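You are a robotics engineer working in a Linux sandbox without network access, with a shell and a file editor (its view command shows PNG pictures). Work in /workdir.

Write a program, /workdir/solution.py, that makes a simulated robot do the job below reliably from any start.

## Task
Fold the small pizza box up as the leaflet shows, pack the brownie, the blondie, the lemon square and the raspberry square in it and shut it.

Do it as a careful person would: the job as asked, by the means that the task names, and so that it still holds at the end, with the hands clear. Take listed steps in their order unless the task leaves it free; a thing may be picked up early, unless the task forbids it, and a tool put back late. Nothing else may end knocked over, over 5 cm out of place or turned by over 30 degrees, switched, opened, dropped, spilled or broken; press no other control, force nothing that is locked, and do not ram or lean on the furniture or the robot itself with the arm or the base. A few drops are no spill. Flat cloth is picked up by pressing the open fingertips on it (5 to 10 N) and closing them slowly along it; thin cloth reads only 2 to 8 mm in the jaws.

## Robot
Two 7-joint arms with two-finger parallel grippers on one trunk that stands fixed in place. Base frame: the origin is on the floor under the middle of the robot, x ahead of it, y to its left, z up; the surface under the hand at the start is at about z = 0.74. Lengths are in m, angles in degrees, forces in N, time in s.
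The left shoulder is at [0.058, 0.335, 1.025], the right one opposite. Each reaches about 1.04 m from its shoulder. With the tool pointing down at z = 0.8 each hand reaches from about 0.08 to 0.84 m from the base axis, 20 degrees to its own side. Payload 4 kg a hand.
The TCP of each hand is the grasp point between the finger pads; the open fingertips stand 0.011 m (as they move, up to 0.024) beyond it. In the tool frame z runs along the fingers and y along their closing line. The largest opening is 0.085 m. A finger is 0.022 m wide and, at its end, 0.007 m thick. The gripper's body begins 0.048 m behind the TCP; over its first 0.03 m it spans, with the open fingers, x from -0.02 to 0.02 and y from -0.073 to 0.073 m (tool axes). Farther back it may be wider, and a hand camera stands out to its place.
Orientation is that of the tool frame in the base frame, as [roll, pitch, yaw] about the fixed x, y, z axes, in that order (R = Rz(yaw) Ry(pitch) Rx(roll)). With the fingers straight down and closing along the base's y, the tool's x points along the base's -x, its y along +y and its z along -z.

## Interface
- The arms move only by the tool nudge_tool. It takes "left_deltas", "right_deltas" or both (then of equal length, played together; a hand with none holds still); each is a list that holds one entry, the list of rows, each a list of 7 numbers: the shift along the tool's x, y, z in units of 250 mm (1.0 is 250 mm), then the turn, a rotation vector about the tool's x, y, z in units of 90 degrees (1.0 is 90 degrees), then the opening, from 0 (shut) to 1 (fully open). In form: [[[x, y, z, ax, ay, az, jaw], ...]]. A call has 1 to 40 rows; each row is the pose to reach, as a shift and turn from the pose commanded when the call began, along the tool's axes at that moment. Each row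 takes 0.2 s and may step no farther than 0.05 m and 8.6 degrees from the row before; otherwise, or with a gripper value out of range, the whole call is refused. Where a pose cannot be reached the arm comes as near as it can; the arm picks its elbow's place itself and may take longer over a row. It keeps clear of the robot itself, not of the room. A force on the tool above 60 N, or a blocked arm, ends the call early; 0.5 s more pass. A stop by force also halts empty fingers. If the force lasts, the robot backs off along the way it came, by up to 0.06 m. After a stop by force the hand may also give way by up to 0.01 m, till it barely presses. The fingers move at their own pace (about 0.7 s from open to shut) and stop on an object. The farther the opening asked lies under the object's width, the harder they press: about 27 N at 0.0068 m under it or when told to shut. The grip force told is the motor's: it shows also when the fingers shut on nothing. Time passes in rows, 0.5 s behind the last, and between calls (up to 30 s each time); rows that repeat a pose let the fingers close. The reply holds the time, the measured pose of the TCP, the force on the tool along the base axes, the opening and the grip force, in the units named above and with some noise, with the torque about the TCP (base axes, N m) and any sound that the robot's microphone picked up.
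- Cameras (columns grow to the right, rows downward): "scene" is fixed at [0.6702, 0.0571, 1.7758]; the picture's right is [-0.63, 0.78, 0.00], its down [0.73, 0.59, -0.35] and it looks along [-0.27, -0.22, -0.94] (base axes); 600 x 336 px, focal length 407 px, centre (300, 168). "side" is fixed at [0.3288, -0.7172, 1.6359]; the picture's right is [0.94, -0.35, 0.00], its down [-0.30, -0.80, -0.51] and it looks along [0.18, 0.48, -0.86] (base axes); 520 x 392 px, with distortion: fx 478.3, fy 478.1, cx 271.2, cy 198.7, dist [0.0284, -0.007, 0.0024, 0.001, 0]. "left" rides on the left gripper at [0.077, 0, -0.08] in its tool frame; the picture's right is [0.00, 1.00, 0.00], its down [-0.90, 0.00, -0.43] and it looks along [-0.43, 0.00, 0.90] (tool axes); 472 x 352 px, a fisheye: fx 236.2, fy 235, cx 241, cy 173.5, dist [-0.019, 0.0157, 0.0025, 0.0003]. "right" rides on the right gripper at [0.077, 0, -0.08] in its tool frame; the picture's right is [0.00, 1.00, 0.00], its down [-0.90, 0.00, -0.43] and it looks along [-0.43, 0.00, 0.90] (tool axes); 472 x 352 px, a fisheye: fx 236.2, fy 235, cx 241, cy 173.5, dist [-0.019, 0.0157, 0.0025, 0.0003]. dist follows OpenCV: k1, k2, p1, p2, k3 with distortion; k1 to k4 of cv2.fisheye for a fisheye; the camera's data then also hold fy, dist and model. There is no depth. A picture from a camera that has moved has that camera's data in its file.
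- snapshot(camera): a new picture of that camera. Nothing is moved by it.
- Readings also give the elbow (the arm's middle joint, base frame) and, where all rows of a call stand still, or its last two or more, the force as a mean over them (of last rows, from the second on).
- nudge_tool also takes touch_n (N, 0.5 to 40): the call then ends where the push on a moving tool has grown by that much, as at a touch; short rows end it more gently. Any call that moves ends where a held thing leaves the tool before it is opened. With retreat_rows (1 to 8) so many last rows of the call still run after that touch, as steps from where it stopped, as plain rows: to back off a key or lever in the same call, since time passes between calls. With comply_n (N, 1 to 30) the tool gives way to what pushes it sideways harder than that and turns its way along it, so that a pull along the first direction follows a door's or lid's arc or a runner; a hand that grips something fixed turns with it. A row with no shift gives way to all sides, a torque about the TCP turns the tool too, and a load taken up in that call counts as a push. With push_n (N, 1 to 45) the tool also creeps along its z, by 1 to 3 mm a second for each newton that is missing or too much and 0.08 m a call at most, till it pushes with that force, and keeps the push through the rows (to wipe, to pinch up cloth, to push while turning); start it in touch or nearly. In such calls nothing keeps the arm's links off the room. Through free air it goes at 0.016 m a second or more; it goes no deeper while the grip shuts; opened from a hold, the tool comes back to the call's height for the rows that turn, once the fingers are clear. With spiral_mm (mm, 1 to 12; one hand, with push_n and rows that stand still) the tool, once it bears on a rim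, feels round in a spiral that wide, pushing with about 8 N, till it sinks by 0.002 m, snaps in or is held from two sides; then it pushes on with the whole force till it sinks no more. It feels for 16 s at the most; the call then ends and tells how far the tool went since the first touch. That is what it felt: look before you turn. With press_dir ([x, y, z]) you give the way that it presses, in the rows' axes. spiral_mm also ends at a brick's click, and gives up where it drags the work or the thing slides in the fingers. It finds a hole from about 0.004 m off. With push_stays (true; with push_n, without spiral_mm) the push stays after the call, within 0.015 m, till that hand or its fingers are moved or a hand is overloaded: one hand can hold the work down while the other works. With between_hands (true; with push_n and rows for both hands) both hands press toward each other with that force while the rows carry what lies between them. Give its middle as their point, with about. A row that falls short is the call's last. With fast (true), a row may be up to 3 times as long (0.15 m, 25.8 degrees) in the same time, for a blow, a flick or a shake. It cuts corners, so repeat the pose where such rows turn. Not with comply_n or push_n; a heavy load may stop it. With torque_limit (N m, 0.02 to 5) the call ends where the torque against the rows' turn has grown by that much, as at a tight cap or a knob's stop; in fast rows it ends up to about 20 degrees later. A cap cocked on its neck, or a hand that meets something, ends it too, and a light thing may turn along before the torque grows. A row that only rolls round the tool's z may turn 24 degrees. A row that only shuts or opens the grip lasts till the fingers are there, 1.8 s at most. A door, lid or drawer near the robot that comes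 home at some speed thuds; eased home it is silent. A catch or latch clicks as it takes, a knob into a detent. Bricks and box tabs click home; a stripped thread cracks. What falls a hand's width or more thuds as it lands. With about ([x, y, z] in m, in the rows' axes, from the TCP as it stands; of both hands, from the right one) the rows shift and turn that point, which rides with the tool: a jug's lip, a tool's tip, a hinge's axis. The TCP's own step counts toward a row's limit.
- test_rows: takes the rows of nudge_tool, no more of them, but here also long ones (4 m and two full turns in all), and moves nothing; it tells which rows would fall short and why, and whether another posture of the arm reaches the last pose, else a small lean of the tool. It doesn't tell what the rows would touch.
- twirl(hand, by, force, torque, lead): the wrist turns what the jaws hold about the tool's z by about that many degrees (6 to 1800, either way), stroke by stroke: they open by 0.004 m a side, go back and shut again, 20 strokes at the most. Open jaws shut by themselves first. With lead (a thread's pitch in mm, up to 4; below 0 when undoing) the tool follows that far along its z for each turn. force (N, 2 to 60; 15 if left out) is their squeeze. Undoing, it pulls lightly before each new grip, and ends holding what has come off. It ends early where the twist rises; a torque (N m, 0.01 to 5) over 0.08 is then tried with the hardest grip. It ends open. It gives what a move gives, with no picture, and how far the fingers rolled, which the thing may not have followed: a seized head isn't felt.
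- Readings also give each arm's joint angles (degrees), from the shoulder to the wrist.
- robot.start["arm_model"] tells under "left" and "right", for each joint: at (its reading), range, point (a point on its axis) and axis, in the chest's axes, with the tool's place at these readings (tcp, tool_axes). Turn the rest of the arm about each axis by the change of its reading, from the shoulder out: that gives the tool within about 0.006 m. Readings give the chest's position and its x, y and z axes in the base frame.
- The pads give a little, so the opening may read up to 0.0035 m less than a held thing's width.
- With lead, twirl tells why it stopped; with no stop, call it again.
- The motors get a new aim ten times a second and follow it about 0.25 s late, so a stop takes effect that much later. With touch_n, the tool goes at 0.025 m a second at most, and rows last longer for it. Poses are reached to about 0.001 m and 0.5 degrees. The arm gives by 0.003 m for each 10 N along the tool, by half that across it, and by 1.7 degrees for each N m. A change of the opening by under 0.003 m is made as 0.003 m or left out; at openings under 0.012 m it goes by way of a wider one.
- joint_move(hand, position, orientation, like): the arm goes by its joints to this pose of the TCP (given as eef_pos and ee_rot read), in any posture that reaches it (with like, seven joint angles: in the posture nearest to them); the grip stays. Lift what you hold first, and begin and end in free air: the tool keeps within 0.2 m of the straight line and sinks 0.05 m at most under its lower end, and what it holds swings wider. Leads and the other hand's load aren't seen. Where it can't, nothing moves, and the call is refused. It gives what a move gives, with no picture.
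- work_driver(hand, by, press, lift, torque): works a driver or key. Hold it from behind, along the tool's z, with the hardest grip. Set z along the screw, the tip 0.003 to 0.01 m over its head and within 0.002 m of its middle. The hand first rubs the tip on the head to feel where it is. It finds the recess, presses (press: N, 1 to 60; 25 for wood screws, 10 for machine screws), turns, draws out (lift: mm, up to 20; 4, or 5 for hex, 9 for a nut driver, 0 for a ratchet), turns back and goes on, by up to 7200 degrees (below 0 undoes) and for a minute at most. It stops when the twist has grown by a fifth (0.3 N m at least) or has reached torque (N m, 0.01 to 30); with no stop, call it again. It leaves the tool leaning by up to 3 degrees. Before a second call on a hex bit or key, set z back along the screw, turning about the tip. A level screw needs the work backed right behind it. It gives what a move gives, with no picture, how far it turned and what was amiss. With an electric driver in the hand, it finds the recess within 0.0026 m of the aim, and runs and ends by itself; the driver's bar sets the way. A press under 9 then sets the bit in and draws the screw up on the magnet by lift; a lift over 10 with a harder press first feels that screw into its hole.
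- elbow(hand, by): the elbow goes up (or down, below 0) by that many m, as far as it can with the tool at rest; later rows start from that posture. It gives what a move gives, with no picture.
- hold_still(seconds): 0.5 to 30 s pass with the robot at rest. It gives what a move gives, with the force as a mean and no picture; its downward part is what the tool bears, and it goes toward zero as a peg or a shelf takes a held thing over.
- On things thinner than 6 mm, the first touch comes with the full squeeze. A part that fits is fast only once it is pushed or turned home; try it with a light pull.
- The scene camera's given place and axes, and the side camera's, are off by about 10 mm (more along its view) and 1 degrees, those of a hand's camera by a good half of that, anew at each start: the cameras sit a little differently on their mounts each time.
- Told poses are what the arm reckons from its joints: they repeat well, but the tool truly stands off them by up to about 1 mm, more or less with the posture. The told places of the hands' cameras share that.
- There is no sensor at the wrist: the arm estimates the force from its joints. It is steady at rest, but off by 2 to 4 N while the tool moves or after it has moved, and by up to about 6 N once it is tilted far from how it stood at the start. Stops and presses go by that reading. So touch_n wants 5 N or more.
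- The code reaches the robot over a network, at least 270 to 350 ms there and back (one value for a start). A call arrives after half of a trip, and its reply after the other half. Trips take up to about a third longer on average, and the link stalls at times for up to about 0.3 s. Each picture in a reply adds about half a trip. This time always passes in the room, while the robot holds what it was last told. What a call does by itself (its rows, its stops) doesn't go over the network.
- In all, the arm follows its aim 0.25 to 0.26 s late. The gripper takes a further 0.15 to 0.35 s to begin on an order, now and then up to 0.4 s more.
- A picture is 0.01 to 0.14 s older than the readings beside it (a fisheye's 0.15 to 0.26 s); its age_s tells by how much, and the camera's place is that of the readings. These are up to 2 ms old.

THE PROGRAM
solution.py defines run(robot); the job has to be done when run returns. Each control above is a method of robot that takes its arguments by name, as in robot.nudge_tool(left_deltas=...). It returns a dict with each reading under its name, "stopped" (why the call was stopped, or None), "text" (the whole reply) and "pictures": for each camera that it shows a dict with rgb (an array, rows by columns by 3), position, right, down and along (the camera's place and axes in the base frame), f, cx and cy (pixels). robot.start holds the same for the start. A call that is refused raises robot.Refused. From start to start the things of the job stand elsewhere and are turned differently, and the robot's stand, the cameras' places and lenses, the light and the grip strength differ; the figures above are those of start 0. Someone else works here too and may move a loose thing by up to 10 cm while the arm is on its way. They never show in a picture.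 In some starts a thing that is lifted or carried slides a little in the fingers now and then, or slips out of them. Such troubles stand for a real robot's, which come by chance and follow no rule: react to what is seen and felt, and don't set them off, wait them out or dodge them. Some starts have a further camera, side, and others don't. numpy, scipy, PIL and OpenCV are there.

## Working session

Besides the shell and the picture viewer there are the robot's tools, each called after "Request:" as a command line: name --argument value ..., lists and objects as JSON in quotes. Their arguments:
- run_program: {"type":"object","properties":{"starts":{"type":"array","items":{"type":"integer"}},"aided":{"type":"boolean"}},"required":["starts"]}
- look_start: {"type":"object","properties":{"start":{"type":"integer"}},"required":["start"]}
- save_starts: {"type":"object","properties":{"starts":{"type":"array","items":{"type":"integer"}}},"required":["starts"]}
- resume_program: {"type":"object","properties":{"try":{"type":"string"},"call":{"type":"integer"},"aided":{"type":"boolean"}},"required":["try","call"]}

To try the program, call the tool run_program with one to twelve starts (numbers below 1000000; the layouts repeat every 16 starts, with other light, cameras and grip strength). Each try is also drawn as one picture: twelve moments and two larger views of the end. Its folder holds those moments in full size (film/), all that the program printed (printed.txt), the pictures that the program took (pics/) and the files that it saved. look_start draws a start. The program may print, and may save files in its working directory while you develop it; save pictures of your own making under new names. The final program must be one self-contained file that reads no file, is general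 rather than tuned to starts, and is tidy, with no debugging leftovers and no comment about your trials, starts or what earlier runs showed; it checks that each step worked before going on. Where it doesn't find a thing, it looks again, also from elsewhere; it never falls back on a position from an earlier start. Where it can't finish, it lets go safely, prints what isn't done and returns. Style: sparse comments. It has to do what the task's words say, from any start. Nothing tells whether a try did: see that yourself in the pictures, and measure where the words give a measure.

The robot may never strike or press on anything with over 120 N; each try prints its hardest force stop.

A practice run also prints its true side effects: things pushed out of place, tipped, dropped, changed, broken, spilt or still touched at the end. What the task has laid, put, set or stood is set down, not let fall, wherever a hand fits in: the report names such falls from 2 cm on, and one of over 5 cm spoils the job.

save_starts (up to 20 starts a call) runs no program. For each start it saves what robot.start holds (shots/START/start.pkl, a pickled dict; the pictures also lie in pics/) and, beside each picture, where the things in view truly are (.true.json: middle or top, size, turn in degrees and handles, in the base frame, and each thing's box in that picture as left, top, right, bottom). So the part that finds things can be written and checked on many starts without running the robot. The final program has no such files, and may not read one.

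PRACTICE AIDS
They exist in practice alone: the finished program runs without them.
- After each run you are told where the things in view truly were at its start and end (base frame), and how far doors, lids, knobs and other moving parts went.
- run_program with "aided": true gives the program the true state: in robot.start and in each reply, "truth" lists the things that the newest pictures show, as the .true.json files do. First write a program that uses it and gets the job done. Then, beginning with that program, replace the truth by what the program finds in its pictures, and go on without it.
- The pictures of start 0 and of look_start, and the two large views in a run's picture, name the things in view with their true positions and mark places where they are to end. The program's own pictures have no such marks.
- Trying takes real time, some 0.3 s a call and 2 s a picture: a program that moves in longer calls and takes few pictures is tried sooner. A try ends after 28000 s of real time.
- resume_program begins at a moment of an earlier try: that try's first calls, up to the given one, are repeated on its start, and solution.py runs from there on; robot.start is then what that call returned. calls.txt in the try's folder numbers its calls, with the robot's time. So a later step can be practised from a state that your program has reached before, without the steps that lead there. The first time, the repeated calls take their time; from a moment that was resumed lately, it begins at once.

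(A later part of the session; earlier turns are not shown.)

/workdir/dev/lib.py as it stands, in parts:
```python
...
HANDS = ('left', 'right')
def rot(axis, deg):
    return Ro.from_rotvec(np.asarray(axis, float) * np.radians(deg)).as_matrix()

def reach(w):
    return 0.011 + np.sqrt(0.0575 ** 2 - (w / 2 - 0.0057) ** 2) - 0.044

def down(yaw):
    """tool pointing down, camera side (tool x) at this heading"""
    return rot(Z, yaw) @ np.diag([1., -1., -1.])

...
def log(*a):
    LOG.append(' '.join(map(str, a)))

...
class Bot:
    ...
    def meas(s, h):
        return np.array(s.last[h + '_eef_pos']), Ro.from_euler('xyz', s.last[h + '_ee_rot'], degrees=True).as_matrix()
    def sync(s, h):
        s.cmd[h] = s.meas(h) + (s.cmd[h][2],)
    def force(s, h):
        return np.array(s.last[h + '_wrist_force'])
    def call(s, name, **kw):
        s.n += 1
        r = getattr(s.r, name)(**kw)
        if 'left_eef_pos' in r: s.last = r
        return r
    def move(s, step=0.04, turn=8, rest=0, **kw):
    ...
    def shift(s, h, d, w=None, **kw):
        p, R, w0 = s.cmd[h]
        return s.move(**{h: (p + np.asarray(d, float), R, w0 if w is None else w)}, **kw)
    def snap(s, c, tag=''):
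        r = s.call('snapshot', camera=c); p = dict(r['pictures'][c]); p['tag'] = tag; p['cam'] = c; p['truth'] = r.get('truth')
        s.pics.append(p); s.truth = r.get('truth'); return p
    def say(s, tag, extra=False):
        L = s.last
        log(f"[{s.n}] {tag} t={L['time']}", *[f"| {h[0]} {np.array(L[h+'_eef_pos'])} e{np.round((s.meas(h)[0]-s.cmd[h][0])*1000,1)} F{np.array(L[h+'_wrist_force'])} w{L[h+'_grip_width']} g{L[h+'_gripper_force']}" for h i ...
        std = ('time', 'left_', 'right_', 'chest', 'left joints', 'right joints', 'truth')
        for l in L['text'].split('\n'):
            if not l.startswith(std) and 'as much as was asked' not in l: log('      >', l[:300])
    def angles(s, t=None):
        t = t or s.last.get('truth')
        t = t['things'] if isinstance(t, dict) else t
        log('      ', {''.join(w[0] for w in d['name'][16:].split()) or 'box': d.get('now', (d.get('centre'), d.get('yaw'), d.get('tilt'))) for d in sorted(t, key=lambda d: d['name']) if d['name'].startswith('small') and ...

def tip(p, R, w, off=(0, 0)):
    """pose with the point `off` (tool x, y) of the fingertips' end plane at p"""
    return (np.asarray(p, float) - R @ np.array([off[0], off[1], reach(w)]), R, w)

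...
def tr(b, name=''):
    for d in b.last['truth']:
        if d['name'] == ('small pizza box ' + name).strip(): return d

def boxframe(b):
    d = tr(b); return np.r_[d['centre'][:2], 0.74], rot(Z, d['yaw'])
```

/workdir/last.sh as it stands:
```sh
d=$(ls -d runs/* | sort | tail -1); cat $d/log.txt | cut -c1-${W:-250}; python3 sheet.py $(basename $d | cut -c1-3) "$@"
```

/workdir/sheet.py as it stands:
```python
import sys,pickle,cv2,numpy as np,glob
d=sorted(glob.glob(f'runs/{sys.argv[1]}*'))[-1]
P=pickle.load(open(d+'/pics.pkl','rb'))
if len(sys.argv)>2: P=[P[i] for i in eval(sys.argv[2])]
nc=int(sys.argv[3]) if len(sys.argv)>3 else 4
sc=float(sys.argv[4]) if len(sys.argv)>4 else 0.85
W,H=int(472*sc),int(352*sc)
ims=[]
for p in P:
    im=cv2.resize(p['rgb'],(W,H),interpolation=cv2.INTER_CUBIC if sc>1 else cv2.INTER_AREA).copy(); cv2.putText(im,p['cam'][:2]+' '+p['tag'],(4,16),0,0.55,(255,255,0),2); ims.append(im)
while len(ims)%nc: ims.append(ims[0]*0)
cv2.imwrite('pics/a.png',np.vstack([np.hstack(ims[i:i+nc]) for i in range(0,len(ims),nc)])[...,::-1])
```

```bash
cd /workdir
cat > dev/e3.py <<'E'
def main(b):
    c, B = boxframe(b)
    P = lambda x, y, z: c + B @ [x, y, z]
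    Rh = B @ rot(X, -25) @ rot(Y, 20) @ down(0)
    b.move(right=tip(P(0.02, 0.0, 0.1), Rh, 0.0), left=tip(P(-0.14, -0.08, 0.2), B @ down(-90), 0.05)); b.sync('right')
    for lean, lean2, w, pre in [(3, 3, 0.07, 0.009), (3, 40, 0.07, 0.006)]:
        c, B = boxframe(b)
        R = B @ rot(Y, -lean) @ down(-90)
        sg = np.sign((B.T @ R)[0, 1])
        pose = lambda I, l=lean: tip(P(*I), B @ rot(Y, -l) @ down(-90), w, (0, -sg * w / 2))
        I = np.array([-0.141, -0.01, 0])
        b.show = HANDS
        b.move(left=[pose(I + Z * 0.03)], right=tip(P(0.02, 0.0, 0.02), Rh, 0.0)); b.sync('left'); b.sync('right')
        b.move(left=[pose(I + Z * 0.008)], right=tip(P(0.02, 0.0, 0.012), Rh, 0.0))
        b.shift('left', -Z * 0.015, touch_n=6)
        b.shift('right', -Z * 0.02, touch_n=6)
        b.shift('right', -Z * 0.014, rest=1); b.say('press')
        b.show = ('left',)
        p, R, _ = b.cmd['left']; I = B.T @ (p + R @ [0, -sg * w / 2, reach(w)] - c); log('I', I)
        L = 0.05; Hh = np.array([-0.0864, I[1], I[2]])
        arc = lambda a: pose(Hh + (L - pre) * np.array([-np.cos(np.radians(a)), 0, np.sin(np.radians(a))]), lean + (lean2 - lean) * min(1, a / 10))
        b.move(left=[pose(I - Z * 0.001), pose(Hh - X * (L - pre) - Z * 0.001)], step=0.003, rest=1); b.say('push'); b.angles()
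        for a0, a1 in [(0, 5), (5, 10), (10, 20), (20, 30), (30, 45), (45, 60)]:
            b.move(left=[arc(a) for a in np.linspace(a0, a1, 3)[1:]]); b.say(f'arc {a1}'); b.angles()
            got = tr(b, 'left side')['now']
            if a1 in (10, 45): b.snap('left', f'arc{a1}'); b.snap('right', f'arc{a1}')
            if got < 2: break
        b.shift('left', B @ [-0.03, 0, -0.0], step=0.005); b.say('off'); b.angles()
        b.shift('left', Z * 0.04)
        if got > 5: break
        b.shift('right', Z * 0.02)
    b.snap('right', 'off')
    b.call('hold_still', seconds=10); b.angles()
E
cat dev/lib.py dev/e3.py > solution.py
```

```text
(no output)
```

Request:
run_program --starts '[7]' --aided true

```text
start 7: the program ran to its end; ended at 67 s after 40 calls; force stops 0; side effects: bake box is still touched; picture: runs/009_start7/film.png
truly, at the start (base frame, m): small pizza box middle [0.441, -0.032, 0.741], turned 179.0 degrees; brownie middle [0.495, 0.243, 0.762], turned 73.0 degrees; small pizza box inside top [0.441, -0.033, 0.743], turned 179.0 degrees; blondie middle [0.524, 0.324, 0.762], turned 66.0 degrees; lemon square middle [0.401, 0.276, 0.762], turned 68.0 degrees; raspberry square middle [0.429, 0.357, 0.762], turned 75.0 degrees; small pizza box right side middle [0.328, -0.031, 0.741], turned to 0.0 degrees (shut 90.0, open 0.0); small pizza box right front ear middle [0.33, 0.087, 0.741], turned to -0.0 degrees (shut 90.0, open 0.0); small pizza box front wall middle [0.442, 0.086, 0.741], turned to -0.0 degrees (shut 90.0, open 0.0); small pizza box right back ear middle [0.327, -0.147, 0.741], turned to 0.0 degrees (shut 90.0, open 0.0); small pizza box back wall middle [0.439, -0.149, 0.741], turned to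 -0.0 degrees (shut 90.0, open 0.0); small pizza box wall top middle [0.442, 0.115, 0.741], turned to -0.0 degrees (shut 90.0, open 0.0); small pizza box left side middle [0.553, -0.033, 0.741], turned to 0.0 degrees (shut 90.0, open 0.0); small pizza box inner wall middle [0.442, 0.143, 0.741], turned to 0.0 degrees (shut 90.0, open 0.0); small pizza box left front ear middle [0.554, 0.085, 0.741], turned to -0.0 degrees (shut 90.0, open 0.0); boiled egg middle [0.356, 0.648, 0.771], turned -90.0 degrees
truly, at the end (base frame, m): small pizza box middle [0.441, -0.03, 0.741], turned 180.0 degrees; brownie middle [0.495, 0.243, 0.762], turned 73.0 degrees; small pizza box inside top [0.441, -0.032, 0.743], turned 180.0 degrees; blondie middle [0.524, 0.324, 0.762], turned 66.0 degrees; lemon square middle [0.401, 0.276, 0.762], turned 68.0 degrees; raspberry square middle [0.429, 0.357, 0.762], turned 75.0 degrees; small pizza box right side middle [0.329, -0.03, 0.742], turned to 0.0 degrees (shut 90.0, open 0.0); small pizza box left side middle [0.55, -0.031, 0.753], turned to 27.6 degrees (shut 90.0, open 0.0); small pizza box back wall middle [0.441, -0.148, 0.741], turned to 0.0 degrees (shut 90.0, open 0.0); small pizza box front wall middle [0.441, 0.087, 0.742], turned to 0.0 degrees (shut 90.0, open 0.0); small pizza box right back ear middle [0.329, -0.147, 0.742], turned to 0.0 degrees (shut 90.0, open 0.0); small pizza box left front ear middle [0.55, 0.087, 0.753], turned to -0.0 degrees (shut 90.0, open 0.0); small pizza box right front ear middle [0.329, 0.088, 0.742], turned to 0.0 degrees (shut 90.0, open 0.0); small pizza box left back ear middle [0.55, -0.147, 0.753], turned to 0.0 degrees (shut 90.0, open 0.0); small pizza box wall top middle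 [0.441, 0.116, 0.742], turned to -0.0 degrees (shut 90.0, open 0.0); small pizza box inner wall middle [0.442, 0.144, 0.742], turned to -0.0 degrees (shut 90.0, open 0.0)
truly, parts that move: small pizza box right side turns from 90 (shut) to 0 (open) degrees: 0 at the start, 0 to 0 on the way, 0 at the end; small pizza box right front ear turns from 90 (shut) to 0 (open) degrees: -0 at the start, -0 to -0 on the way, 0 at the end; small pizza box front wall turns from 90 (shut) to 0 (open) degrees: -0 at the start, -0 to -0 on the way, 0 at the end; small pizza box right back ear turns from 90 (shut) to 0 (open) degrees: 0 at the start, 0 to 0 on the way, 0 at the end; small pizza box back wall turns from 90 (shut) to 0 (open) degrees: -0 at the start, -0 to -0 on the way, 0 at the end; small pizza box wall top turns from 90 (shut) to 0 (open) degrees: -0 at the start, -0 to -0 on the way, -0 at the end; small pizza box left side turns from 90 (shut) to 0 (open) degrees: 0 at the start, 0 to 59.5 on the way, 27.6 at the end; small pizza box inner wall turns from 90 (shut) to 0 (open) degrees: 0 at the start, 0 to 0 on the way, -0 at the end
```

```bash
cd /workdir; sh last.sh
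```

```text
[6] press t=11.1 | l [ 0.5476 -0.0246  0.7577] e[-0.3  0.   0. ] F[ 0.   0.2 -0.8] w0.0705 g0.0 | r [ 0.4126 -0.041   0.7666] e[ 0.   0.  12.3] F[-3.3 -3.8 30.8] w0.0 g25.1 
I [-0.1409 -0.0093 -0.0005]
[7] push t=13.4 | l [ 0.5412 -0.0241  0.7595] e[6.7 0.3 2.7] F[11.6 -2.4 -2.4] w0.072 g5.5 
       {'box': ([0.441, -0.031, 0.741], 179.0, 0), 'ls': 3.2}
[8] arc 5 t=14.7 | l [ 0.5409 -0.0239  0.7633] e[6.6 0.5 1.9] F[11.7 -2.7 -3.6] w0.072 g4.9 
       {'box': ([0.441, -0.031, 0.741], 179.0, 0), 'ls': 7.5}
[9] arc 10 t=16.0 | l [ 0.5404 -0.0238  0.7658] e[6.6 0.6 0.9] F[11.1 -1.8 -4.7] w0.072 g5.3 
       {'box': ([0.441, -0.031, 0.741], 180.0, 0), 'ls': 10.2}
[12] arc 20 t=18.6 | l [ 0.5384 -0.0237  0.7726] e[6.4 0.6 0.8] F[10.8 -2.7 -3.7] w0.072 g5.1 
       {'box': ([0.441, -0.031, 0.741], 180.0, 0), 'ls': 18.2}
[13] arc 30 t=20.1 | l [ 0.5286 -0.0243  0.7791] e[-0.4 -0.   0.8] F[ 0.7 -0.9 -0.9] w0.0705 g0.1 
       {'box': ([0.441, -0.031, 0.741], 180.0, 0), 'ls': 4.2}
[14] arc 45 t=21.6 | l [ 0.5221 -0.0244  0.7876] e[-0.4 -0.2  0.8] F[ 0.5 -0.8 -1.7] w0.0705 g0.1 
       {'box': ([0.441, -0.031, 0.741], 180.0, 0), 'ls': 4.2}
[17] arc 60 t=24.1 | l [ 0.5136 -0.0236  0.7934] e[-0.4  0.4  0.1] F[ 1.1 -0.3 -1. ] w0.0705 g0.1 
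       {'box': ([0.441, -0.031, 0.741], 180.0, 0), 'ls': 4.2}
[18] off t=26.2 | l [ 0.5444 -0.0245  0.7934] e[0.4 0.  0.1] F[-1.3 -0.3  0.7] w0.0705 g0.0 
       {'box': ([0.441, -0.031, 0.741], 180.0, 0), 'ls': 4.2}
[25] press t=37.5 | l [ 0.5472 -0.0211  0.7579] e[-0.6 -0.1  0.6] F[-0.7  0.  -2.1] w0.0705 g0.0 | r [ 0.4117 -0.0407  0.7668] e[ 0.  -0.3 12.7] F[-4.2 -4.9 30. ] w0.0 g24.8 
I [-0.142  -0.0102 -0.0008]
[26] push t=39.6 | l [ 0.5413 -0.0205  0.7586] e[5.  0.3 2.1] F[10.  -1.2 -0.8] w0.072 g4.9 
       {'box': ([0.441, -0.031, 0.741], 180.0, 0), 'ls': 6.1}
[27] arc 5 t=41.3 | l [ 0.5471 -0.0207  0.7728] e[3.4 0.1 1.6] F[ 9.5 -2.2 -1.4] w0.072 g4.6 
       {'box': ([0.441, -0.031, 0.741], 180.0, 0), 'ls': 9.9}
[28] arc 10 t=43.2 | l [ 0.5505 -0.0202  0.7788] e[-3.   0.6 -3.2] F[ 8.2 -0.3 -3.3] w0.0717 g3.6 
      > left hand out of reach, approached as far as the arm can: row 3 (row 3: joint 4, 6 at its end (1 is at the shoulder); short by 0.005 m and 5.0 degrees)
       {'box': ([0.441, -0.031, 0.741], 180.0, 0), 'ls': 12.7}
[31] arc 20 t=45.6 | l [ 0.5476 -0.0196  0.7852] e[-3.9  1.2 -4.2] F[10.7 -2.4 -3.6] w0.0723 g6.2 
       {'box': ([0.441, -0.031, 0.741], 180.0, 0), 'ls': 21.1}
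[32] arc 30 t=46.9 | l [ 0.5435 -0.0192  0.7913] e[-4.8  1.6 -5. ] F[ 9.8 -1.6 -4.4] w0.072 g5.9 
       {'box': ([0.441, -0.031, 0.741], 180.0, 0), 'ls': 30.6}
[33] arc 45 t=48.3 | l [ 0.5333 -0.0194  0.799 ] e[-8.   1.4 -6.4] F[ 5.7  0.1 -3.8] w0.0717 g3.1 
       {'box': ([0.441, -0.031, 0.741], 180.0, 0), 'ls': 46.5}
[36] arc 60 t=50.9 | l [ 0.5233 -0.0195  0.804 ] e[-8.9  1.3 -8.4] F[ 6.9 -1.2 -3.1] w0.0717 g3.2 
       {'box': ([0.441, -0.031, 0.741], 180.0, 0), 'ls': 59.5}
[37] off t=53.9 | l [ 0.5457 -0.02    0.8072] e[-16.5   0.8  -5.2] F[ 0.4 -0.5 -1.9] w0.0705 g0.1 
      > left hand out of reach, approached as far as the arm can: row 7 (row 7: joint 6 at its end (1 is at the shoulder); short by 0.005 m and 0.0 degrees)
       {'box': ([0.441, -0.031, 0.741], 180.0, 0), 'ls': 27.6}
       {'box': ([0.441, -0.03, 0.741], 180.0, 0), 'ls': 27.6}
```

```bash
cd /workdir; cat > dev/e4.py <<'E'
def main(b):
    c, B = boxframe(b)
    P = lambda x, y, z: c + B @ [x, y, z]
    Rh = B @ rot(X, -25) @ rot(Y, 25) @ down(0)
    b.move(right=tip(P(0.05, 0.0, 0.1), Rh, 0.0), left=tip(P(-0.14, -0.08, 0.2), B @ down(-90), 0.05)); b.sync('right')
    lean, lean2, w, pre = 3, 25, 0.07, 0.008
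    R = B @ rot(Y, -lean) @ down(-90)
    sg = np.sign((B.T @ R)[0, 1])
    pose = lambda I, l=lean: tip(P(*I), B @ rot(Y, -l) @ down(-90), w, (0, -sg * w / 2))
    I = np.array([-0.141, -0.02, 0])
    b.move(left=[pose(I + Z * 0.03)], right=tip(P(0.04, 0.0, 0.02), Rh, 0.0)); b.sync('left'); b.sync('right')
    b.move(left=[pose(I + Z * 0.008)], right=tip(P(0.04, 0.0, 0.012), Rh, 0.0))
    b.shift('left', -Z * 0.015, touch_n=6)
    b.shift('right', -Z * 0.02, touch_n=6)
    b.shift('right', -Z * 0.014, rest=1); b.say('press')
    b.show = ('left',)
    p, R, _ = b.cmd['left']; I = B.T @ (p + R @ [0, -sg * w / 2, reach(w)] - c); log('I', I)
    L = 0.05; Hh = np.array([-0.0864, I[1], I[2]])
    arc = lambda a, l=lean, pre=pre: pose(Hh + (L - pre) * np.array([-np.cos(np.radians(a)), 0, np.sin(np.radians(a))]), l)
    b.move(left=[pose(I - Z * 0.001), pose(Hh - X * (L - pre) - Z * 0.001)], step=0.003, rest=1); b.say('push'); b.angles()
    b.move(left=[arc(5), arc(10)]); b.angles()
    b.move(left=[arc(10, pre=-0.004)], step=0.003); b.angles()
    b.move(left=[pose(I - Z * 0.001), pose(Hh - X * (L - pre) - Z * 0.001)], step=0.004, rest=1); b.say('push'); b.angles()
    for a, l in [(5, 14), (10, 25), (20, 25), (30, 25), (45, 20), (60, 15), (75, 10), (90, 5)]:
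        b.move(left=[arc(a, l)], step=0.005); b.say(f'arc {a}'); b.angles()
    b.move(left=[arc(45, 10, -0.012)], step=0.005); b.say('off'); b.angles()
    b.move(left=[pose(np.array([-0.14, -0.02, 0.07]))])
    Rv = B @ down(-90); w = 0
    pt = lambda a, r: tip(P(-0.0864 - r * np.cos(np.radians(a)) - 0.0085 * np.sin(np.radians(a)) * (a > 0) , -0.02, 0.0015 + r * np.sin(np.radians(a))), Rv, 0)
    b.move(left=[tip(P(-0.14, -0.02, 0.07), Rv, 0)] * 4 + [tip(P(-0.14, -0.02, 0.035), Rv, 0)])
    def corner(a, r=0.04):
        a = np.radians(a)
        return tip(P(-0.0864 - r * np.cos(a) - 0.0015 * np.sin(a) - 0.007, -0.02, 0.0015 + r * np.sin(a) - 0.0015 * np.cos(a)), Rv, 0)
    for top, wait in [(90, 0), (90, 10), (105, 0), (120, 0), (120, 0), (135, 0), (150, 0), (165, 0)]:
        seq = [corner(a) for a in np.arange(90, top + 1, 5)]
        b.move(left=seq, step=0.01, rest=2); b.say(f'top {top}'); b.angles()
        if wait: b.call('hold_still', seconds=wait)
        if top in (120, 165): b.snap('left', f'top{top}')
        b.move(left=seq[::-1] + [tip(P(-0.135, -0.02, 0.04), Rv, 0)], step=0.01, rest=1); b.say('free'); b.angles()
    b.call('hold_still', seconds=30); b.angles()
E
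cat dev/lib.py dev/e4.py > solution.py
```

```text
(no output)
```

Request:
run_program --starts '[7]' --aided true

```text
start 7: the program ran to its end; ended at 142 s after 42 calls; force stops 0; side effects: bake box is still touched; picture: runs/010_start7/film.png
truly, at the start (base frame, m): small pizza box middle [0.441, -0.032, 0.741], turned 179.0 degrees; brownie middle [0.495, 0.243, 0.762], turned 73.0 degrees; small pizza box inside top [0.441, -0.033, 0.743], turned 179.0 degrees; blondie middle [0.524, 0.324, 0.762], turned 66.0 degrees; lemon square middle [0.401, 0.276, 0.762], turned 68.0 degrees; raspberry square middle [0.429, 0.357, 0.762], turned 75.0 degrees; small pizza box right side middle [0.328, -0.031, 0.741], turned to 0.0 degrees (shut 90.0, open 0.0); small pizza box right front ear middle [0.33, 0.087, 0.741], turned to -0.0 degrees (shut 90.0, open 0.0); small pizza box front wall middle [0.442, 0.086, 0.741], turned to -0.0 degrees (shut 90.0, open 0.0); small pizza box right back ear middle [0.327, -0.147, 0.741], turned to 0.0 degrees (shut 90.0, open 0.0); small pizza box back wall middle [0.439, -0.149, 0.741], turned to -0.0 degrees (shut 90.0, open 0.0); small pizza box wall top middle [0.442, 0.115, 0.741], turned to -0.0 degrees (shut 90.0, open 0.0); small pizza box left side middle [0.553, -0.033, 0.741], turned to 0.0 degrees (shut 90.0, open 0.0); small pizza box inner wall middle [0.442, 0.143, 0.741], turned to 0.0 degrees (shut 90.0, open 0.0); small pizza box left front ear middle [0.554, 0.085, 0.741], turned to -0.0 degrees (shut 90.0, open 0.0); boiled egg middle [0.356, 0.648, 0.771], turned -90.0 degrees
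truly, at the end (base frame, m): small pizza box middle [0.442, -0.028, 0.741], turned -180.0 degrees; brownie middle [0.495, 0.243, 0.762], turned 73.0 degrees; small pizza box inside top [0.442, -0.03, 0.743], turned -180.0 degrees; blondie middle [0.524, 0.324, 0.762], turned 66.0 degrees; lemon square middle [0.401, 0.276, 0.762], turned 68.0 degrees; raspberry square middle [0.429, 0.357, 0.762], turned 75.0 degrees; small pizza box left side middle [0.555, -0.028, 0.743], turned to 3.7 degrees (shut 90.0, open 0.0); small pizza box right side middle [0.33, -0.029, 0.741], turned to 0.0 degrees (shut 90.0, open 0.0); small pizza box back wall middle [0.443, -0.146, 0.741], turned to 0.0 degrees (shut 90.0, open 0.0); small pizza box left front ear middle [0.554, 0.089, 0.743], turned to -0.0 degrees (shut 90.0, open 0.0); small pizza box right back ear middle [0.331, -0.145, 0.742], turned to 0.0 degrees (shut 90.0, open 0.0); small pizza box front wall middle [0.442, 0.089, 0.742], turned to 0.0 degrees (shut 90.0, open 0.0); small pizza box right front ear middle [0.33, 0.089, 0.742], turned to -0.0 degrees (shut 90.0, open 0.0); small pizza box left back ear middle [0.555, -0.145, 0.743], turned to -0.0 degrees (shut 90.0, open 0.0); small pizza box wall top middle [0.442, 0.118, 0.742], turned to -0.0 degrees (shut 90.0, open 0.0); small pizza box inner wall middle [0.442, 0.146, 0.742], turned to -0.0 degrees (shut 90.0, open 0.0)
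truly, parts that move: small pizza box right side turns from 90 (shut) to 0 (open) degrees: 0 at the start, 0 to 0 on the way, 0 at the end; small pizza box right front ear turns from 90 (shut) to 0 (open) degrees: -0 at the start, -0 to -0 on the way, -0 at the end; small pizza box front wall turns from 90 (shut) to 0 (open) degrees: -0 at the start, -0 to -0 on the way, 0 at the end; small pizza box right back ear turns from 90 (shut) to 0 (open) degrees: 0 at the start, 0 to 0 on the way, 0 at the end; small pizza box back wall turns from 90 (shut) to 0 (open) degrees: -0 at the start, -0 to -0 on the way, 0 at the end; small pizza box wall top turns from 90 (shut) to 0 (open) degrees: -0 at the start, -0 to -0 on the way, -0 at the end; small pizza box left side turns from 90 (shut) to 0 (open) degrees: 0 at the start, 0 to 16 on the way, 3.7 at the end; small pizza box inner wall turns from 90 (shut) to 0 (open) degrees: 0 at the start, 0 to 0 on the way, -0 at the end
```

```bash
cd /workdir; sh last.sh | sed 's/^       {.box.: //' | paste -sd' ' | sed 's/ \[\([0-9]*\)\] /\n[\1] /g'
```

```text
[6] press t=12.5 | l [ 0.5485 -0.0138  0.7579] e[-0.6 -0.2  0.5] F[-0.2 -1.3 -2. ] w0.0705 g0.1 | r [ 0.391  -0.0409  0.7666] e[-0.2 -0.4 12.6] F[-2.9 -4.2 30.2] w0.0 g25.3  I [-0.1419 -0.0202 -0.0007]
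[7] push t=14.8 | l [ 0.5416 -0.0136  0.7587] e[ 6.  -0.2  2.1] F[ 9.9 -1.6 -2.7] w0.072 g4.7  ([0.441, -0.031, 0.741], 179.0, 0), 'ls': 2.1} ([0.441, -0.031, 0.741], 180.0, 0), 'ls': 10.4} ([0.441, -0.031, 0.741], 180.0, 0)}
[10] push t=20.4 | l [ 0.5414 -0.0131  0.7588] e[5.8 0.3 2.2] F[10.1 -2.4 -2.3] w0.072 g4.7  ([0.441, -0.031, 0.741], 180.0, 0), 'ls': 2.0}
[11] arc 5 t=21.9 | l [ 0.5443 -0.0131  0.7689] e[4.7 0.4 1.5] F[ 8.4 -1.2 -1.8] w0.072 g5.4  ([0.44, -0.031, 0.741], 180.0, 0), 'ls': 6.1}
[12] arc 10 t=23.4 | l [ 0.5489 -0.0132  0.7774] e[4.6 0.4 1.1] F[10.2 -2.9 -3.1] w0.072 g5.0  ([0.44, -0.031, 0.741], 180.0, 0), 'ls': 8.9}
[13] arc 20 t=24.8 | l [ 0.5471 -0.0127  0.7837] e[4.7 0.8 0.3] F[10.6 -1.2 -4.3] w0.0723 g6.3  ([0.44, -0.03, 0.741], 180.0, 0), 'ls': 16.0}
[14] arc 30 t=26.8 | l [ 0.5383 -0.0137  0.7899] e[-1.1 -0.2 -0.1] F[ 0.4 -1.3 -0.9] w0.0705 g0.0  ([0.44, -0.03, 0.741], 180.0, 0), 'ls': 3.6}
[15] arc 45 t=28.5 | l [ 0.5295 -0.0128  0.7965] e[-0.7  0.5  0.1] F[ 1.4  0.1 -2.5] w0.0705 g0.1  ([0.44, -0.03, 0.741], 180.0, 0), 'ls': 3.6}
[16] arc 60 t=30.0 | l [ 0.5185 -0.0129  0.8001] e[-0.7  0.2 -0.5] F[ 0.9  0.  -1.7] w0.0705 g0.1  ([0.44, -0.03, 0.741], 180.0, 0), 'ls': 3.6}
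[17] arc 75 t=31.6 | l [ 0.506  -0.0125  0.8021] e[-1.   0.4 -0.1] F[-1.2  0.8 -1.5] w0.0705 g0.1  ([0.441, -0.03, 0.741], 180.0, 0), 'ls': 3.6}
[18] arc 90 t=33.1 | l [ 0.4934 -0.0123  0.8007] e[-0.9  0.4 -0.1] F[-0.3  1.  -1.9] w0.0705 g0.1  ([0.441, -0.03, 0.741], 180.0, 0), 'ls': 3.6}
[19] off t=36.8 | l [ 0.5399 -0.0136  0.8064] e[-0.1 -0.1  1. ] F[-0.2 -0.8 -1.2] w0.0705 g0.0  ([0.441, -0.03, 0.741], 180.0, 0), 'ls': 3.6}
[22] top 90 t=42.2 | l [ 0.5357 -0.0137  0.8066] e[-0.5 -0.   0.9] F[ 0.1 -0.4 -1. ] w0.0 g23.0  ([0.441, -0.03, 0.741], 180.0, 0), 'ls': 3.6}
[23] free t=44.5 | l [ 0.5755 -0.0139  0.804 ] e[-0.8  0.5 -0.2] F[ 0.5 -1.4 -1.3] w0.0 g23.6  ([0.441, -0.03, 0.741], 180.0, 0), 'ls': 3.6}
[24] top 90 t=46.8 | l [ 0.5363 -0.0136  0.8063] e[0.1 0.1 0.6] F[ 1.8  1.4 -2.5] w0.0 g23.6  ([0.441, -0.03, 0.741], 180.0, 0), 'ls': 3.6}
[26] free t=60.0 | l [ 0.5762 -0.0142  0.8046] e[-0.1  0.2  0.4] F[ 0.2  0.7 -2.2] w0.0 g23.7  ([0.441, -0.029, 0.741], 180.0, 0), 'ls': 3.6}
[27] top 105 t=62.9 | l [ 0.5253 -0.0138  0.805 ] e[-0.5 -0.3  0.3] F[ 0.9 -0.4 -1.1] w0.0 g23.7  ([0.441, -0.029, 0.741], 180.0, 0), 'ls': 3.6}
[28] free t=65.8 | l [ 0.576  -0.0145  0.8039] e[-0.3 -0.1 -0.3] F[-0.1  0.  -1.5] w0.0 g23.4  ([0.441, -0.029, 0.741], 180.0, 0), 'ls': 3.6}
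[29] top 120 t=69.3 | l [ 0.5153 -0.0138  0.8016] e[-0.7 -0.5  0.5] F[ 1.   0.  -0.9] w0.0 g23.4  ([0.441, -0.029, 0.741], 180.0, 0), 'ls': 3.6}
[31] free t=73.3 | l [ 0.5763 -0.014   0.804 ] e[-0.   0.4 -0.2] F[-1.3  1.2 -0.1] w0.0 g23.2  ([0.442, -0.029, 0.741], 180.0, 0), 'ls': 3.6}
[32] top 120 t=77.0 | l [ 0.5158 -0.0135  0.8016] e[-0.2 -0.2  0.5] F[ 0.6  0.2 -2.4] w0.0 g24.2  ([0.442, -0.029, 0.741], 180.0, 0), 'ls': 3.6}
[34] free t=81.6 | l [ 0.5762 -0.0147  0.8046] e[-0.1 -0.3  0.4] F[-0.3  0.6 -2.1] w0.0 g23.4  ([0.442, -0.029, 0.741], 180.0, 0), 'ls': 3.6}
[35] top 135 t=85.7 | l [ 0.5068 -0.0133  0.7955] e[-0.7 -0.1  0.4] F[ 0.8 -0.4 -1.9] w0.0 g24.1  ([0.442, -0.029, 0.741], -180.0, 0), 'ls': 3.6}
[36] free t=89.8 | l [ 0.5761 -0.0144  0.8048] e[-0.2 -0.   0.6] F[-1.   0.6 -1.7] w0.0 g23.5  ([0.442, -0.029, 0.741], -180.0, 0), 'ls': 3.6}
[37] top 150 t=94.6 | l [ 0.5006 -0.0137  0.7874] e[-0.2 -0.7  0.4] F[ 0.7 -0.1 -1. ] w0.0 g24.1  ([0.442, -0.029, 0.741], -180.0, 0), 'ls': 3.6}
[38] free t=99.3 | l [ 0.5762 -0.0139  0.8047] e[-0.1  0.5  0.5] F[ 0.9  0.4 -1.4] w0.0 g23.4  ([0.442, -0.029, 0.741], -180.0, 0), 'ls': 3.6}
[39] top 165 t=104.6 | l [ 0.4963 -0.013   0.7781] e[-0.2 -0.   0.6] F[ 0.2 -0.7 -0.5] w0.0 g23.7  ([0.442, -0.029, 0.741], -180.0, 0), 'ls': 3.6}
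[41] free t=110.5 | l [ 0.5761 -0.0147  0.8041] e[-0.2 -0.3 -0.1] F[-0.5 -1.2 -1.1] w0.0 g23.9  ([0.442, -0.029, 0.741], -180.0, 0), 'ls': 3.6} ([0.442, -0.028, 0.741], -180.0, 0), 'ls': 3.7}
```

```bash
cd /workdir; python3 - <<'E'
s=open('dev/e4.py').read()
s=s.replace("""    b.move(left=[arc(5), arc(10)]); b.angles()
    b.move(left=[arc(10, pre=-0.004)], step=0.003); b.angles()
""","""    b.move(left=[arc(a, pre=0.012) for a in (5, 10, 15, 20, 25, 30)] + [arc(30, pre=-0.01)]); b.angles()
""").replace("""    b.move(left=[arc(45, 10, -0.012)]""","""    if tr(b, 'left side')['now'] < 40: return
    b.move(left=[arc(45, 10, -0.012)]""")
s=s.replace("b.say(f'top {top}'); b.angles()","log(top, b.force('left'), tr(b, 'left side')['now'])").replace("b.say('free'); b.angles()","log('free', b.force('left'), tr(b, 'left side')['now'])")
open('dev/e4.py','w').write(s)
E
cat dev/lib.py dev/e4.py > solution.py
```

```text
(no output)
```

Request:
run_program --starts '[7]' --aided true

```text
start 7: the program ran to its end; ended at 140 s after 41 calls; force stops 0; side effects: bake box is still touched; picture: runs/011_start7/film.png
truly, at the start (base frame, m): small pizza box middle [0.441, -0.032, 0.741], turned 179.0 degrees; brownie middle [0.495, 0.243, 0.762], turned 73.0 degrees; small pizza box inside top [0.441, -0.033, 0.743], turned 179.0 degrees; blondie middle [0.524, 0.324, 0.762], turned 66.0 degrees; lemon square middle [0.401, 0.276, 0.762], turned 68.0 degrees; raspberry square middle [0.429, 0.357, 0.762], turned 75.0 degrees; small pizza box right side middle [0.328, -0.031, 0.741], turned to 0.0 degrees (shut 90.0, open 0.0); small pizza box right front ear middle [0.33, 0.087, 0.741], turned to -0.0 degrees (shut 90.0, open 0.0); small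 pizza box front wall middle [0.442, 0.086, 0.741], turned to -0.0 degrees (shut 90.0, open 0.0); small pizza box right back ear middle [0.327, -0.147, 0.741], turned to 0.0 degrees (shut 90.0, open 0.0); small pizza box back wall middle [0.439, -0.149, 0.741], turned to -0.0 degrees (shut 90.0, open 0.0); small pizza box wall top middle [0.442, 0.115, 0.741], turned to -0.0 degrees (shut 90.0, open 0.0); small pizza box left side middle [0.553, -0.033, 0.741], turned to 0.0 degrees (shut 90.0, open 0.0); small pizza box inner wall middle [0.442, 0.143, 0.741], turned to 0.0 degrees (shut 90.0, open 0.0); small pizza box left front ear middle [0.554, 0.085, 0.741], turned to -0.0 degrees (shut 90.0, open 0.0); boiled egg middle [0.356, 0.648, 0.771], turned -90.0 degrees
truly, at the end (base frame, m): small pizza box middle [0.442, -0.028, 0.741], turned -180.0 degrees; brownie middle [0.495, 0.243, 0.762], turned 73.0 degrees; small pizza box inside top [0.442, -0.03, 0.743], turned -180.0 degrees; blondie middle [0.524, 0.324, 0.762], turned 66.0 degrees; lemon square middle [0.401, 0.276, 0.762], turned 68.0 degrees; raspberry square middle [0.429, 0.357, 0.762], turned 75.0 degrees; small pizza box left side middle [0.548, -0.028, 0.759], turned to 42.3 degrees (shut 90.0, open 0.0); small pizza box right side middle [0.33, -0.029, 0.741], turned to 0.0 degrees (shut 90.0, open 0.0); small pizza box left front ear middle [0.547, 0.09, 0.759], turned to -0.0 degrees (shut 90.0, open 0.0); small pizza box back wall middle [0.443, -0.145, 0.741], turned to 0.0 degrees (shut 90.0, open 0.0); small pizza box right back ear middle [0.331, -0.145, 0.742], turned to 0.0 degrees (shut 90.0, open 0.0); small pizza box front wall middle [0.442, 0.089, 0.742], turned to 0.0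 degrees (shut 90.0, open 0.0); small pizza box left back ear middle [0.548, -0.144, 0.759], turned to -0.0 degrees (shut 90.0, open 0.0); small pizza box right front ear middle [0.33, 0.089, 0.742], turned to -0.0 degrees (shut 90.0, open 0.0); small pizza box wall top middle [0.441, 0.118, 0.742], turned to -0.0 degrees (shut 90.0, open 0.0); small pizza box inner wall middle [0.441, 0.146, 0.742], turned to -0.0 degrees (shut 90.0, open 0.0)
truly, parts that move: small pizza box right side turns from 90 (shut) to 0 (open) degrees: 0 at the start, 0 to 0 on the way, 0 at the end; small pizza box right front ear turns from 90 (shut) to 0 (open) degrees: -0 at the start, -0 to -0 on the way, -0 at the end; small pizza box front wall turns from 90 (shut) to 0 (open) degrees: -0 at the start, -0 to -0 on the way, 0 at the end; small pizza box right back ear turns from 90 (shut) to 0 (open) degrees: 0 at the start, 0 to 0 on the way, 0 at the end; small pizza box back wall turns from 90 (shut) to 0 (open) degrees: -0 at the start, -0 to -0 on the way, 0 at the end; small pizza box wall top turns from 90 (shut) to 0 (open) degrees: -0 at the start, -0 to -0 on the way, -0 at the end; small pizza box left side turns from 90 (shut) to 0 (open) degrees: 0 at the start, 0 to 85.9 on the way, 42.3 at the end; small pizza box inner wall turns from 90 (shut) to 0 (open) degrees: 0 at the start, 0 to 0 on the way, -0 at the end
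```

```bash
cd /workdir; sh last.sh | sed 's/^       {.box.: //'
```

```text
[6] press t=11.4 | l [ 0.5469 -0.0139  0.7578] e[-0.2  0.1  0.1] F[ 1.2 -0.2 -0.4] w0.0705 g0.1 | r [ 0.3914 -0.0406  0.7667] e[ 0.  -0.3 12.4] F[-1.9 -3.2 30.7] w0.0 g24.6 
I [-0.1399 -0.0198 -0.0006]
[7] push t=13.5 | l [ 0.5417 -0.0136  0.7589] e[6.1 0.3 2.2] F[ 9.8 -1.7 -2.2] w0.072 g4.0 
([0.441, -0.031, 0.741], 179.0, 0), 'ls': 1.9}
([0.44, -0.03, 0.741], 180.0, 0), 'ls': 6.1}
[9] push t=19.3 | l [ 0.5408 -0.0137  0.7589] e[5.2 0.2 2.2] F[ 7.3  0.8 -2.4] w0.0717 g3.7 
([0.44, -0.03, 0.741], 180.0, 0), 'ls': 8.0}
[10] arc 5 t=20.8 | l [ 0.5431 -0.0138  0.7693] e[3.5 0.2 1.8] F[ 6.4 -2.4 -1.4] w0.0711 g3.3 
([0.44, -0.03, 0.741], 180.0, 0), 'ls': 12.1}
[11] arc 10 t=22.3 | l [ 0.5469 -0.0138  0.7772] e[2.6 0.2 0.8] F[ 6.  -1.2 -2.6] w0.0711 g3.4 
([0.44, -0.03, 0.741], 180.0, 0), 'ls': 14.8}
[12] arc 20 t=23.6 | l [ 0.5452 -0.0139  0.7833] e[ 2.8  0.1 -0.2] F[ 5.5 -0.9 -4.7] w0.0711 g2.8 
([0.44, -0.03, 0.741], 180.0, 0), 'ls': 21.8}
[13] arc 30 t=24.9 | l [ 0.5423 -0.0135  0.7896] e[ 3.   0.5 -0.5] F[ 6.8 -1.7 -4.1] w0.0717 g4.0 
([0.44, -0.03, 0.741], 180.0, 0), 'ls': 29.6}
[14] arc 45 t=26.5 | l [ 0.5333 -0.0135  0.7967] e[3.1 0.3 0.1] F[ 7.1 -2.6 -3.3] w0.0711 g3.3 
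([0.44, -0.03, 0.741], 180.0, 0), 'ls': 43.0}
[15] arc 60 t=28.1 | l [ 0.5219 -0.013   0.8022] e[2.7 0.6 1.4] F[ 5.2 -1.  -1.1] w0.0711 g2.9 
([0.44, -0.03, 0.741], 180.0, 0), 'ls': 57.7}
[16] arc 75 t=29.7 | l [ 0.5098 -0.013   0.8038] e[2.8 0.4 1.5] F[ 4.6 -1.7  0.6] w0.0711 g2.7 
([0.44, -0.03, 0.741], 180.0, 0), 'ls': 71.1}
[17] arc 90 t=31.2 | l [ 0.4961 -0.013   0.8021] e[1.8 0.2 1.2] F[ 5.8 -0.8 -1. ] w0.0711 g2.6 
([0.44, -0.03, 0.741], 180.0, 0), 'ls': 85.9}
[18] off t=34.1 | l [ 0.5396 -0.0138  0.8053] e[-0.4  0.2 -0.3] F[-1.1  0.5 -1. ] w0.0705 g0.1 
([0.44, -0.03, 0.741], 180.0, 0), 'ls': 42.4}
90 [ 0.5  0.6 -0.8] 42.4
free [-0.2 -0.5 -2.3] 42.4
90 [ 0.5 -0.8  0. ] 42.4
free [-1.1 -0.3 -0.4] 42.4
105 [ 0.7  1.1 -1.3] 42.4
free [-0.2 -0.7 -2.8] 42.4
120 [ 0.2 -0.6 -1. ] 42.4
free [-1.5  1.5 -0.7] 42.4
120 [ 0.3 -0.1 -1. ] 42.4
free [-1.1 -0.2 -1. ] 42.4
135 [-0.4  0.5 -1.5] 42.4
free [-0.5  0.3 -1.8] 42.4
150 [ 0.1  0.1 -1.7] 42.4
free [ 0.5 -0.3 -1.7] 42.3
165 [0.8 0.2 0.7] 42.3
free [ 0.1  0.  -0.5] 42.3
([0.442, -0.028, 0.741], -180.0, 0), 'ls': 42.3}
```

```bash
cd /workdir; cat > dev/e5.py <<'E'
def main(b):
    c, B = boxframe(b)
    P = lambda x, y, z: c + B @ [x, y, z]
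    log(list(b.last))
    Rv = B @ down(-90)
    b.move(left=[tip(P(-0.15, -0.02, 0.07), Rv, 0.07), *[tip(P(-0.15, -0.02, 0.07), Rv, 0)] * 4, tip(P(-0.15, -0.02, 0.02), Rv, 0)])
    def corner(a, r=0.04):
        a = np.radians(a)
        return tip(P(-0.0864 - r * np.cos(a) - 0.0015 * np.sin(a) - 0.007, -0.02, 0.0015 + r * np.sin(a) - 0.0015 * np.cos(a)), Rv, 0)
    for top, wait in [(90, 0), (90, 20), (105, 0), (120, 0), (120, 0), (120, 20), (135, 0), (150, 0), (165, 0), (175, 0)]:
        seq = [corner(a) for a in np.arange(90, top + 1, 5)]
        b.move(left=[tip(P(-0.12, -0.02, 0.025), Rv, 0)] + seq, step=0.01, rest=2); log(top, b.force('left'), tr(b, 'left side')['now'], (b.meas('left')[0] - b.cmd['left'][0]))
        if wait: b.call('hold_still', seconds=wait); log('wait', b.force('left'), tr(b, 'left side')['now'], (b.meas('left')[0] - b.cmd['left'][0]))
        if top in (165,): b.snap('left', f'top{top}')
        b.move(left=seq[::-2] + [seq[0], tip(P(-0.135, -0.02, 0.025), Rv, 0)], step=0.01, rest=1); log('free', b.force('left'), tr(b, 'left side')['now'])
    b.call('hold_still', seconds=30); b.angles()
E
cat dev/lib.py dev/e5.py > solution.py
```

```text
(no output)
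```

Request:
resume_program --try "011_start7" --call 18 --aided true

```text
start 7: the program ran to its end; ended at 183 s after 25 calls; force stops 0; side effects: bake box is still touched; picture: runs/012_start7/film.png
truly, at the start (base frame, m): small pizza box middle [0.441, -0.032, 0.741], turned 179.0 degrees; brownie middle [0.495, 0.243, 0.762], turned 73.0 degrees; small pizza box inside top [0.441, -0.033, 0.743], turned 179.0 degrees; blondie middle [0.524, 0.324, 0.762], turned 66.0 degrees; lemon square middle [0.401, 0.276, 0.762], turned 68.0 degrees; raspberry square middle [0.429, 0.357, 0.762], turned 75.0 degrees; small pizza box right side middle [0.328, -0.031, 0.741], turned to 0.0 degrees (shut 90.0, open 0.0); small pizza box right front ear middle [0.33, 0.087, 0.741], turned to -0.0 degrees (shut 90.0, open 0.0); small pizza box front wall middle [0.442, 0.086, 0.741], turned to -0.0 degrees (shut 90.0, open 0.0); small pizza box right back ear middle [0.327, -0.147, 0.741], turned to 0.0 degrees (shut 90.0, open 0.0); small pizza box back wall middle [0.439, -0.149, 0.741], turned to -0.0 degrees (shut 90.0, open 0.0); small pizza box wall top middle [0.442, 0.115, 0.741], turned to -0.0 degrees (shut 90.0, open 0.0); small pizza box left side middle [0.553, -0.033, 0.741], turned to 0.0 degrees (shut 90.0, open 0.0); small pizza box inner wall middle [0.442, 0.143, 0.741], turned to 0.0 degrees (shut 90.0, open 0.0); small pizza box left front ear middle [0.554, 0.085, 0.741], turned to -0.0 degrees (shut 90.0, open 0.0); boiled egg middle [0.356, 0.648, 0.771], turned -90.0 degrees
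truly, at the end (base frame, m): small pizza box middle [0.442, -0.028, 0.741], turned -180.0 degrees; brownie middle [0.495, 0.243, 0.762], turned 73.0 degrees; small pizza box inside top [0.442, -0.03, 0.743], turned -180.0 degrees; blondie middle [0.524, 0.324, 0.762], turned 66.0 degrees; lemon square middle [0.401, 0.276, 0.762], turned 68.0 degrees; raspberry square middle [0.429, 0.357, 0.762], turned 75.0 degrees; small pizza box left side middle [0.529, -0.028, 0.767], turned to 88.0 degrees (shut 90.0, open 0.0); small pizza box right side middle [0.33, -0.028, 0.741], turned to 0.0 degrees (shut 90.0, open 0.0); small pizza box left front ear middle [0.544, 0.086, 0.766], turned to -30.6 degrees (shut 90.0, open 0.0); small pizza box back wall middle [0.442, -0.145, 0.741], turned to 0.0 degrees (shut 90.0, open 0.0); small pizza box right back ear middle [0.33, -0.145, 0.742], turned to 0.0 degrees (shut 90.0, open 0.0); small pizza box left back ear middle [0.544, -0.141, 0.766], turned to -30.6 degrees (shut 90.0, open 0.0); small pizza box front wall middle [0.441, 0.089, 0.742], turned to 0.0 degrees (shut 90.0, open 0.0); small pizza box right front ear middle [0.329, 0.089, 0.742], turned to -0.0 degrees (shut 90.0, open 0.0); small pizza box wall top middle [0.441, 0.118, 0.742], turned to -0.0 degrees (shut 90.0, open 0.0); small pizza box inner wall middle [0.441, 0.146, 0.742], turned to -0.0 degrees (shut 90.0, open 0.0)
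truly, parts that move: small pizza box right side turns from 90 (shut) to 0 (open) degrees: 0 at the start, 0 to 0 on the way, 0 at the end; small pizza box right front ear turns from 90 (shut) to 0 (open) degrees: -0 at the start, -0 to -0 on the way, -0 at the end; small pizza box front wall turns from 90 (shut) to 0 (open) degrees: -0 at the start, -0 to -0 on the way, 0 at the end; small pizza box right back ear turns from 90 (shut) to 0 (open) degrees: 0 at the start, 0 to 0 on the way, 0 at the end; small pizza box back wall turns from 90 (shut) to 0 (open) degrees: -0 at the start, -0 to -0 on the way, 0 at the end; small pizza box wall top turns from 90 (shut) to 0 (open) degrees: -0 at the start, -0 to -0 on the way, -0 at the end; small pizza box left side turns from 90 (shut) to 0 (open) degrees: 0 at the start, 0 to 150.9 on the way, 88 at the end; small pizza box inner wall turns from 90 (shut) to 0 (open) degrees: 0 at the start, 0 to 0 on the way, -0 at the end
```

```bash
cd /workdir; W=600 sh last.sh | sed 's/^       {.box.: //'
```

```text
['stopped', 'text', 'time', 'left_eef_pos', 'left_ee_rot', 'left_wrist_force', 'left_torque', 'left_grip_width', 'left_gripper_force', 'left_joint angles', 'left_elbow', 'right_eef_pos', 'right_ee_rot', 'right_wrist_force', 'right_torque', 'right_grip_width', 'right_gripper_force', 'right_joint angles', 'right_elbow', "left joints allow a turn about the tool's z of", 'chest position', 'chest axes', 'truth', 'pictures', 'arm_model']
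90 [ 3.6  0.3 -1.4] 92.6 [0.002  0.0005 0.0011]
free [-0.1 -0.1 -1.7] 48.1
90 [ 4.1  0.2 -1.5] 94.3 [0.0008 0.0001 0.0007]
wait [ 4.1  0.4 -1.3] 94.4 [0.0008 0.0003 0.0008]
free [-1.4  0.  -1.1] 54.9
105 [ 3.8  0.7 -0.8] 105.3 [0.0013 0.0003 0.0016]
free [-0.3 -0.7 -0.3] 58.4
120 [ 4.4  1.  -1.3] 117.6 [0.0013 0.0003 0.0012]
free [ 0.9  0.9 -0.6] 64.2
120 [ 3.6  0.9 -1.7] 117.6 [0.0014 0.0002 0.0011]
free [ 0.7 -1.1 -2.5] 66.4
120 [ 4.2  1.1 -0.3] 117.7 [ 0.0015 -0.0001  0.0009]
wait [ 4.   1.6 -0.2] 117.8 [0.0015 0.0001 0.0009]
free [ 0.7  1.  -2.3] 69.5
135 [1.9 0.1 1.7] 131.0 [0.0007 0.     0.0012]
free [-0.1 -0.2  0. ] 73.8
150 [3.2 0.8 6.6] 139.2 [0.0025 0.     0.0047]
free [ 1.2 -0.2 -1.2] 78.6
165 [ 3.5  3.  14.2] 145.8 [0.0033 0.     0.0098]
free [-0.7 -1.  -1.3] 84.0
175 [ 2.1  3.8 17.7] 150.9 [ 0.0043 -0.0006  0.0127]
free [ 0.9 -1.5 -1.5] 88.1
([0.442, -0.028, 0.741], -180.0, 0), 'lbe': -30.6, 'lfe': -30.6, 'ls': 88.0}
```

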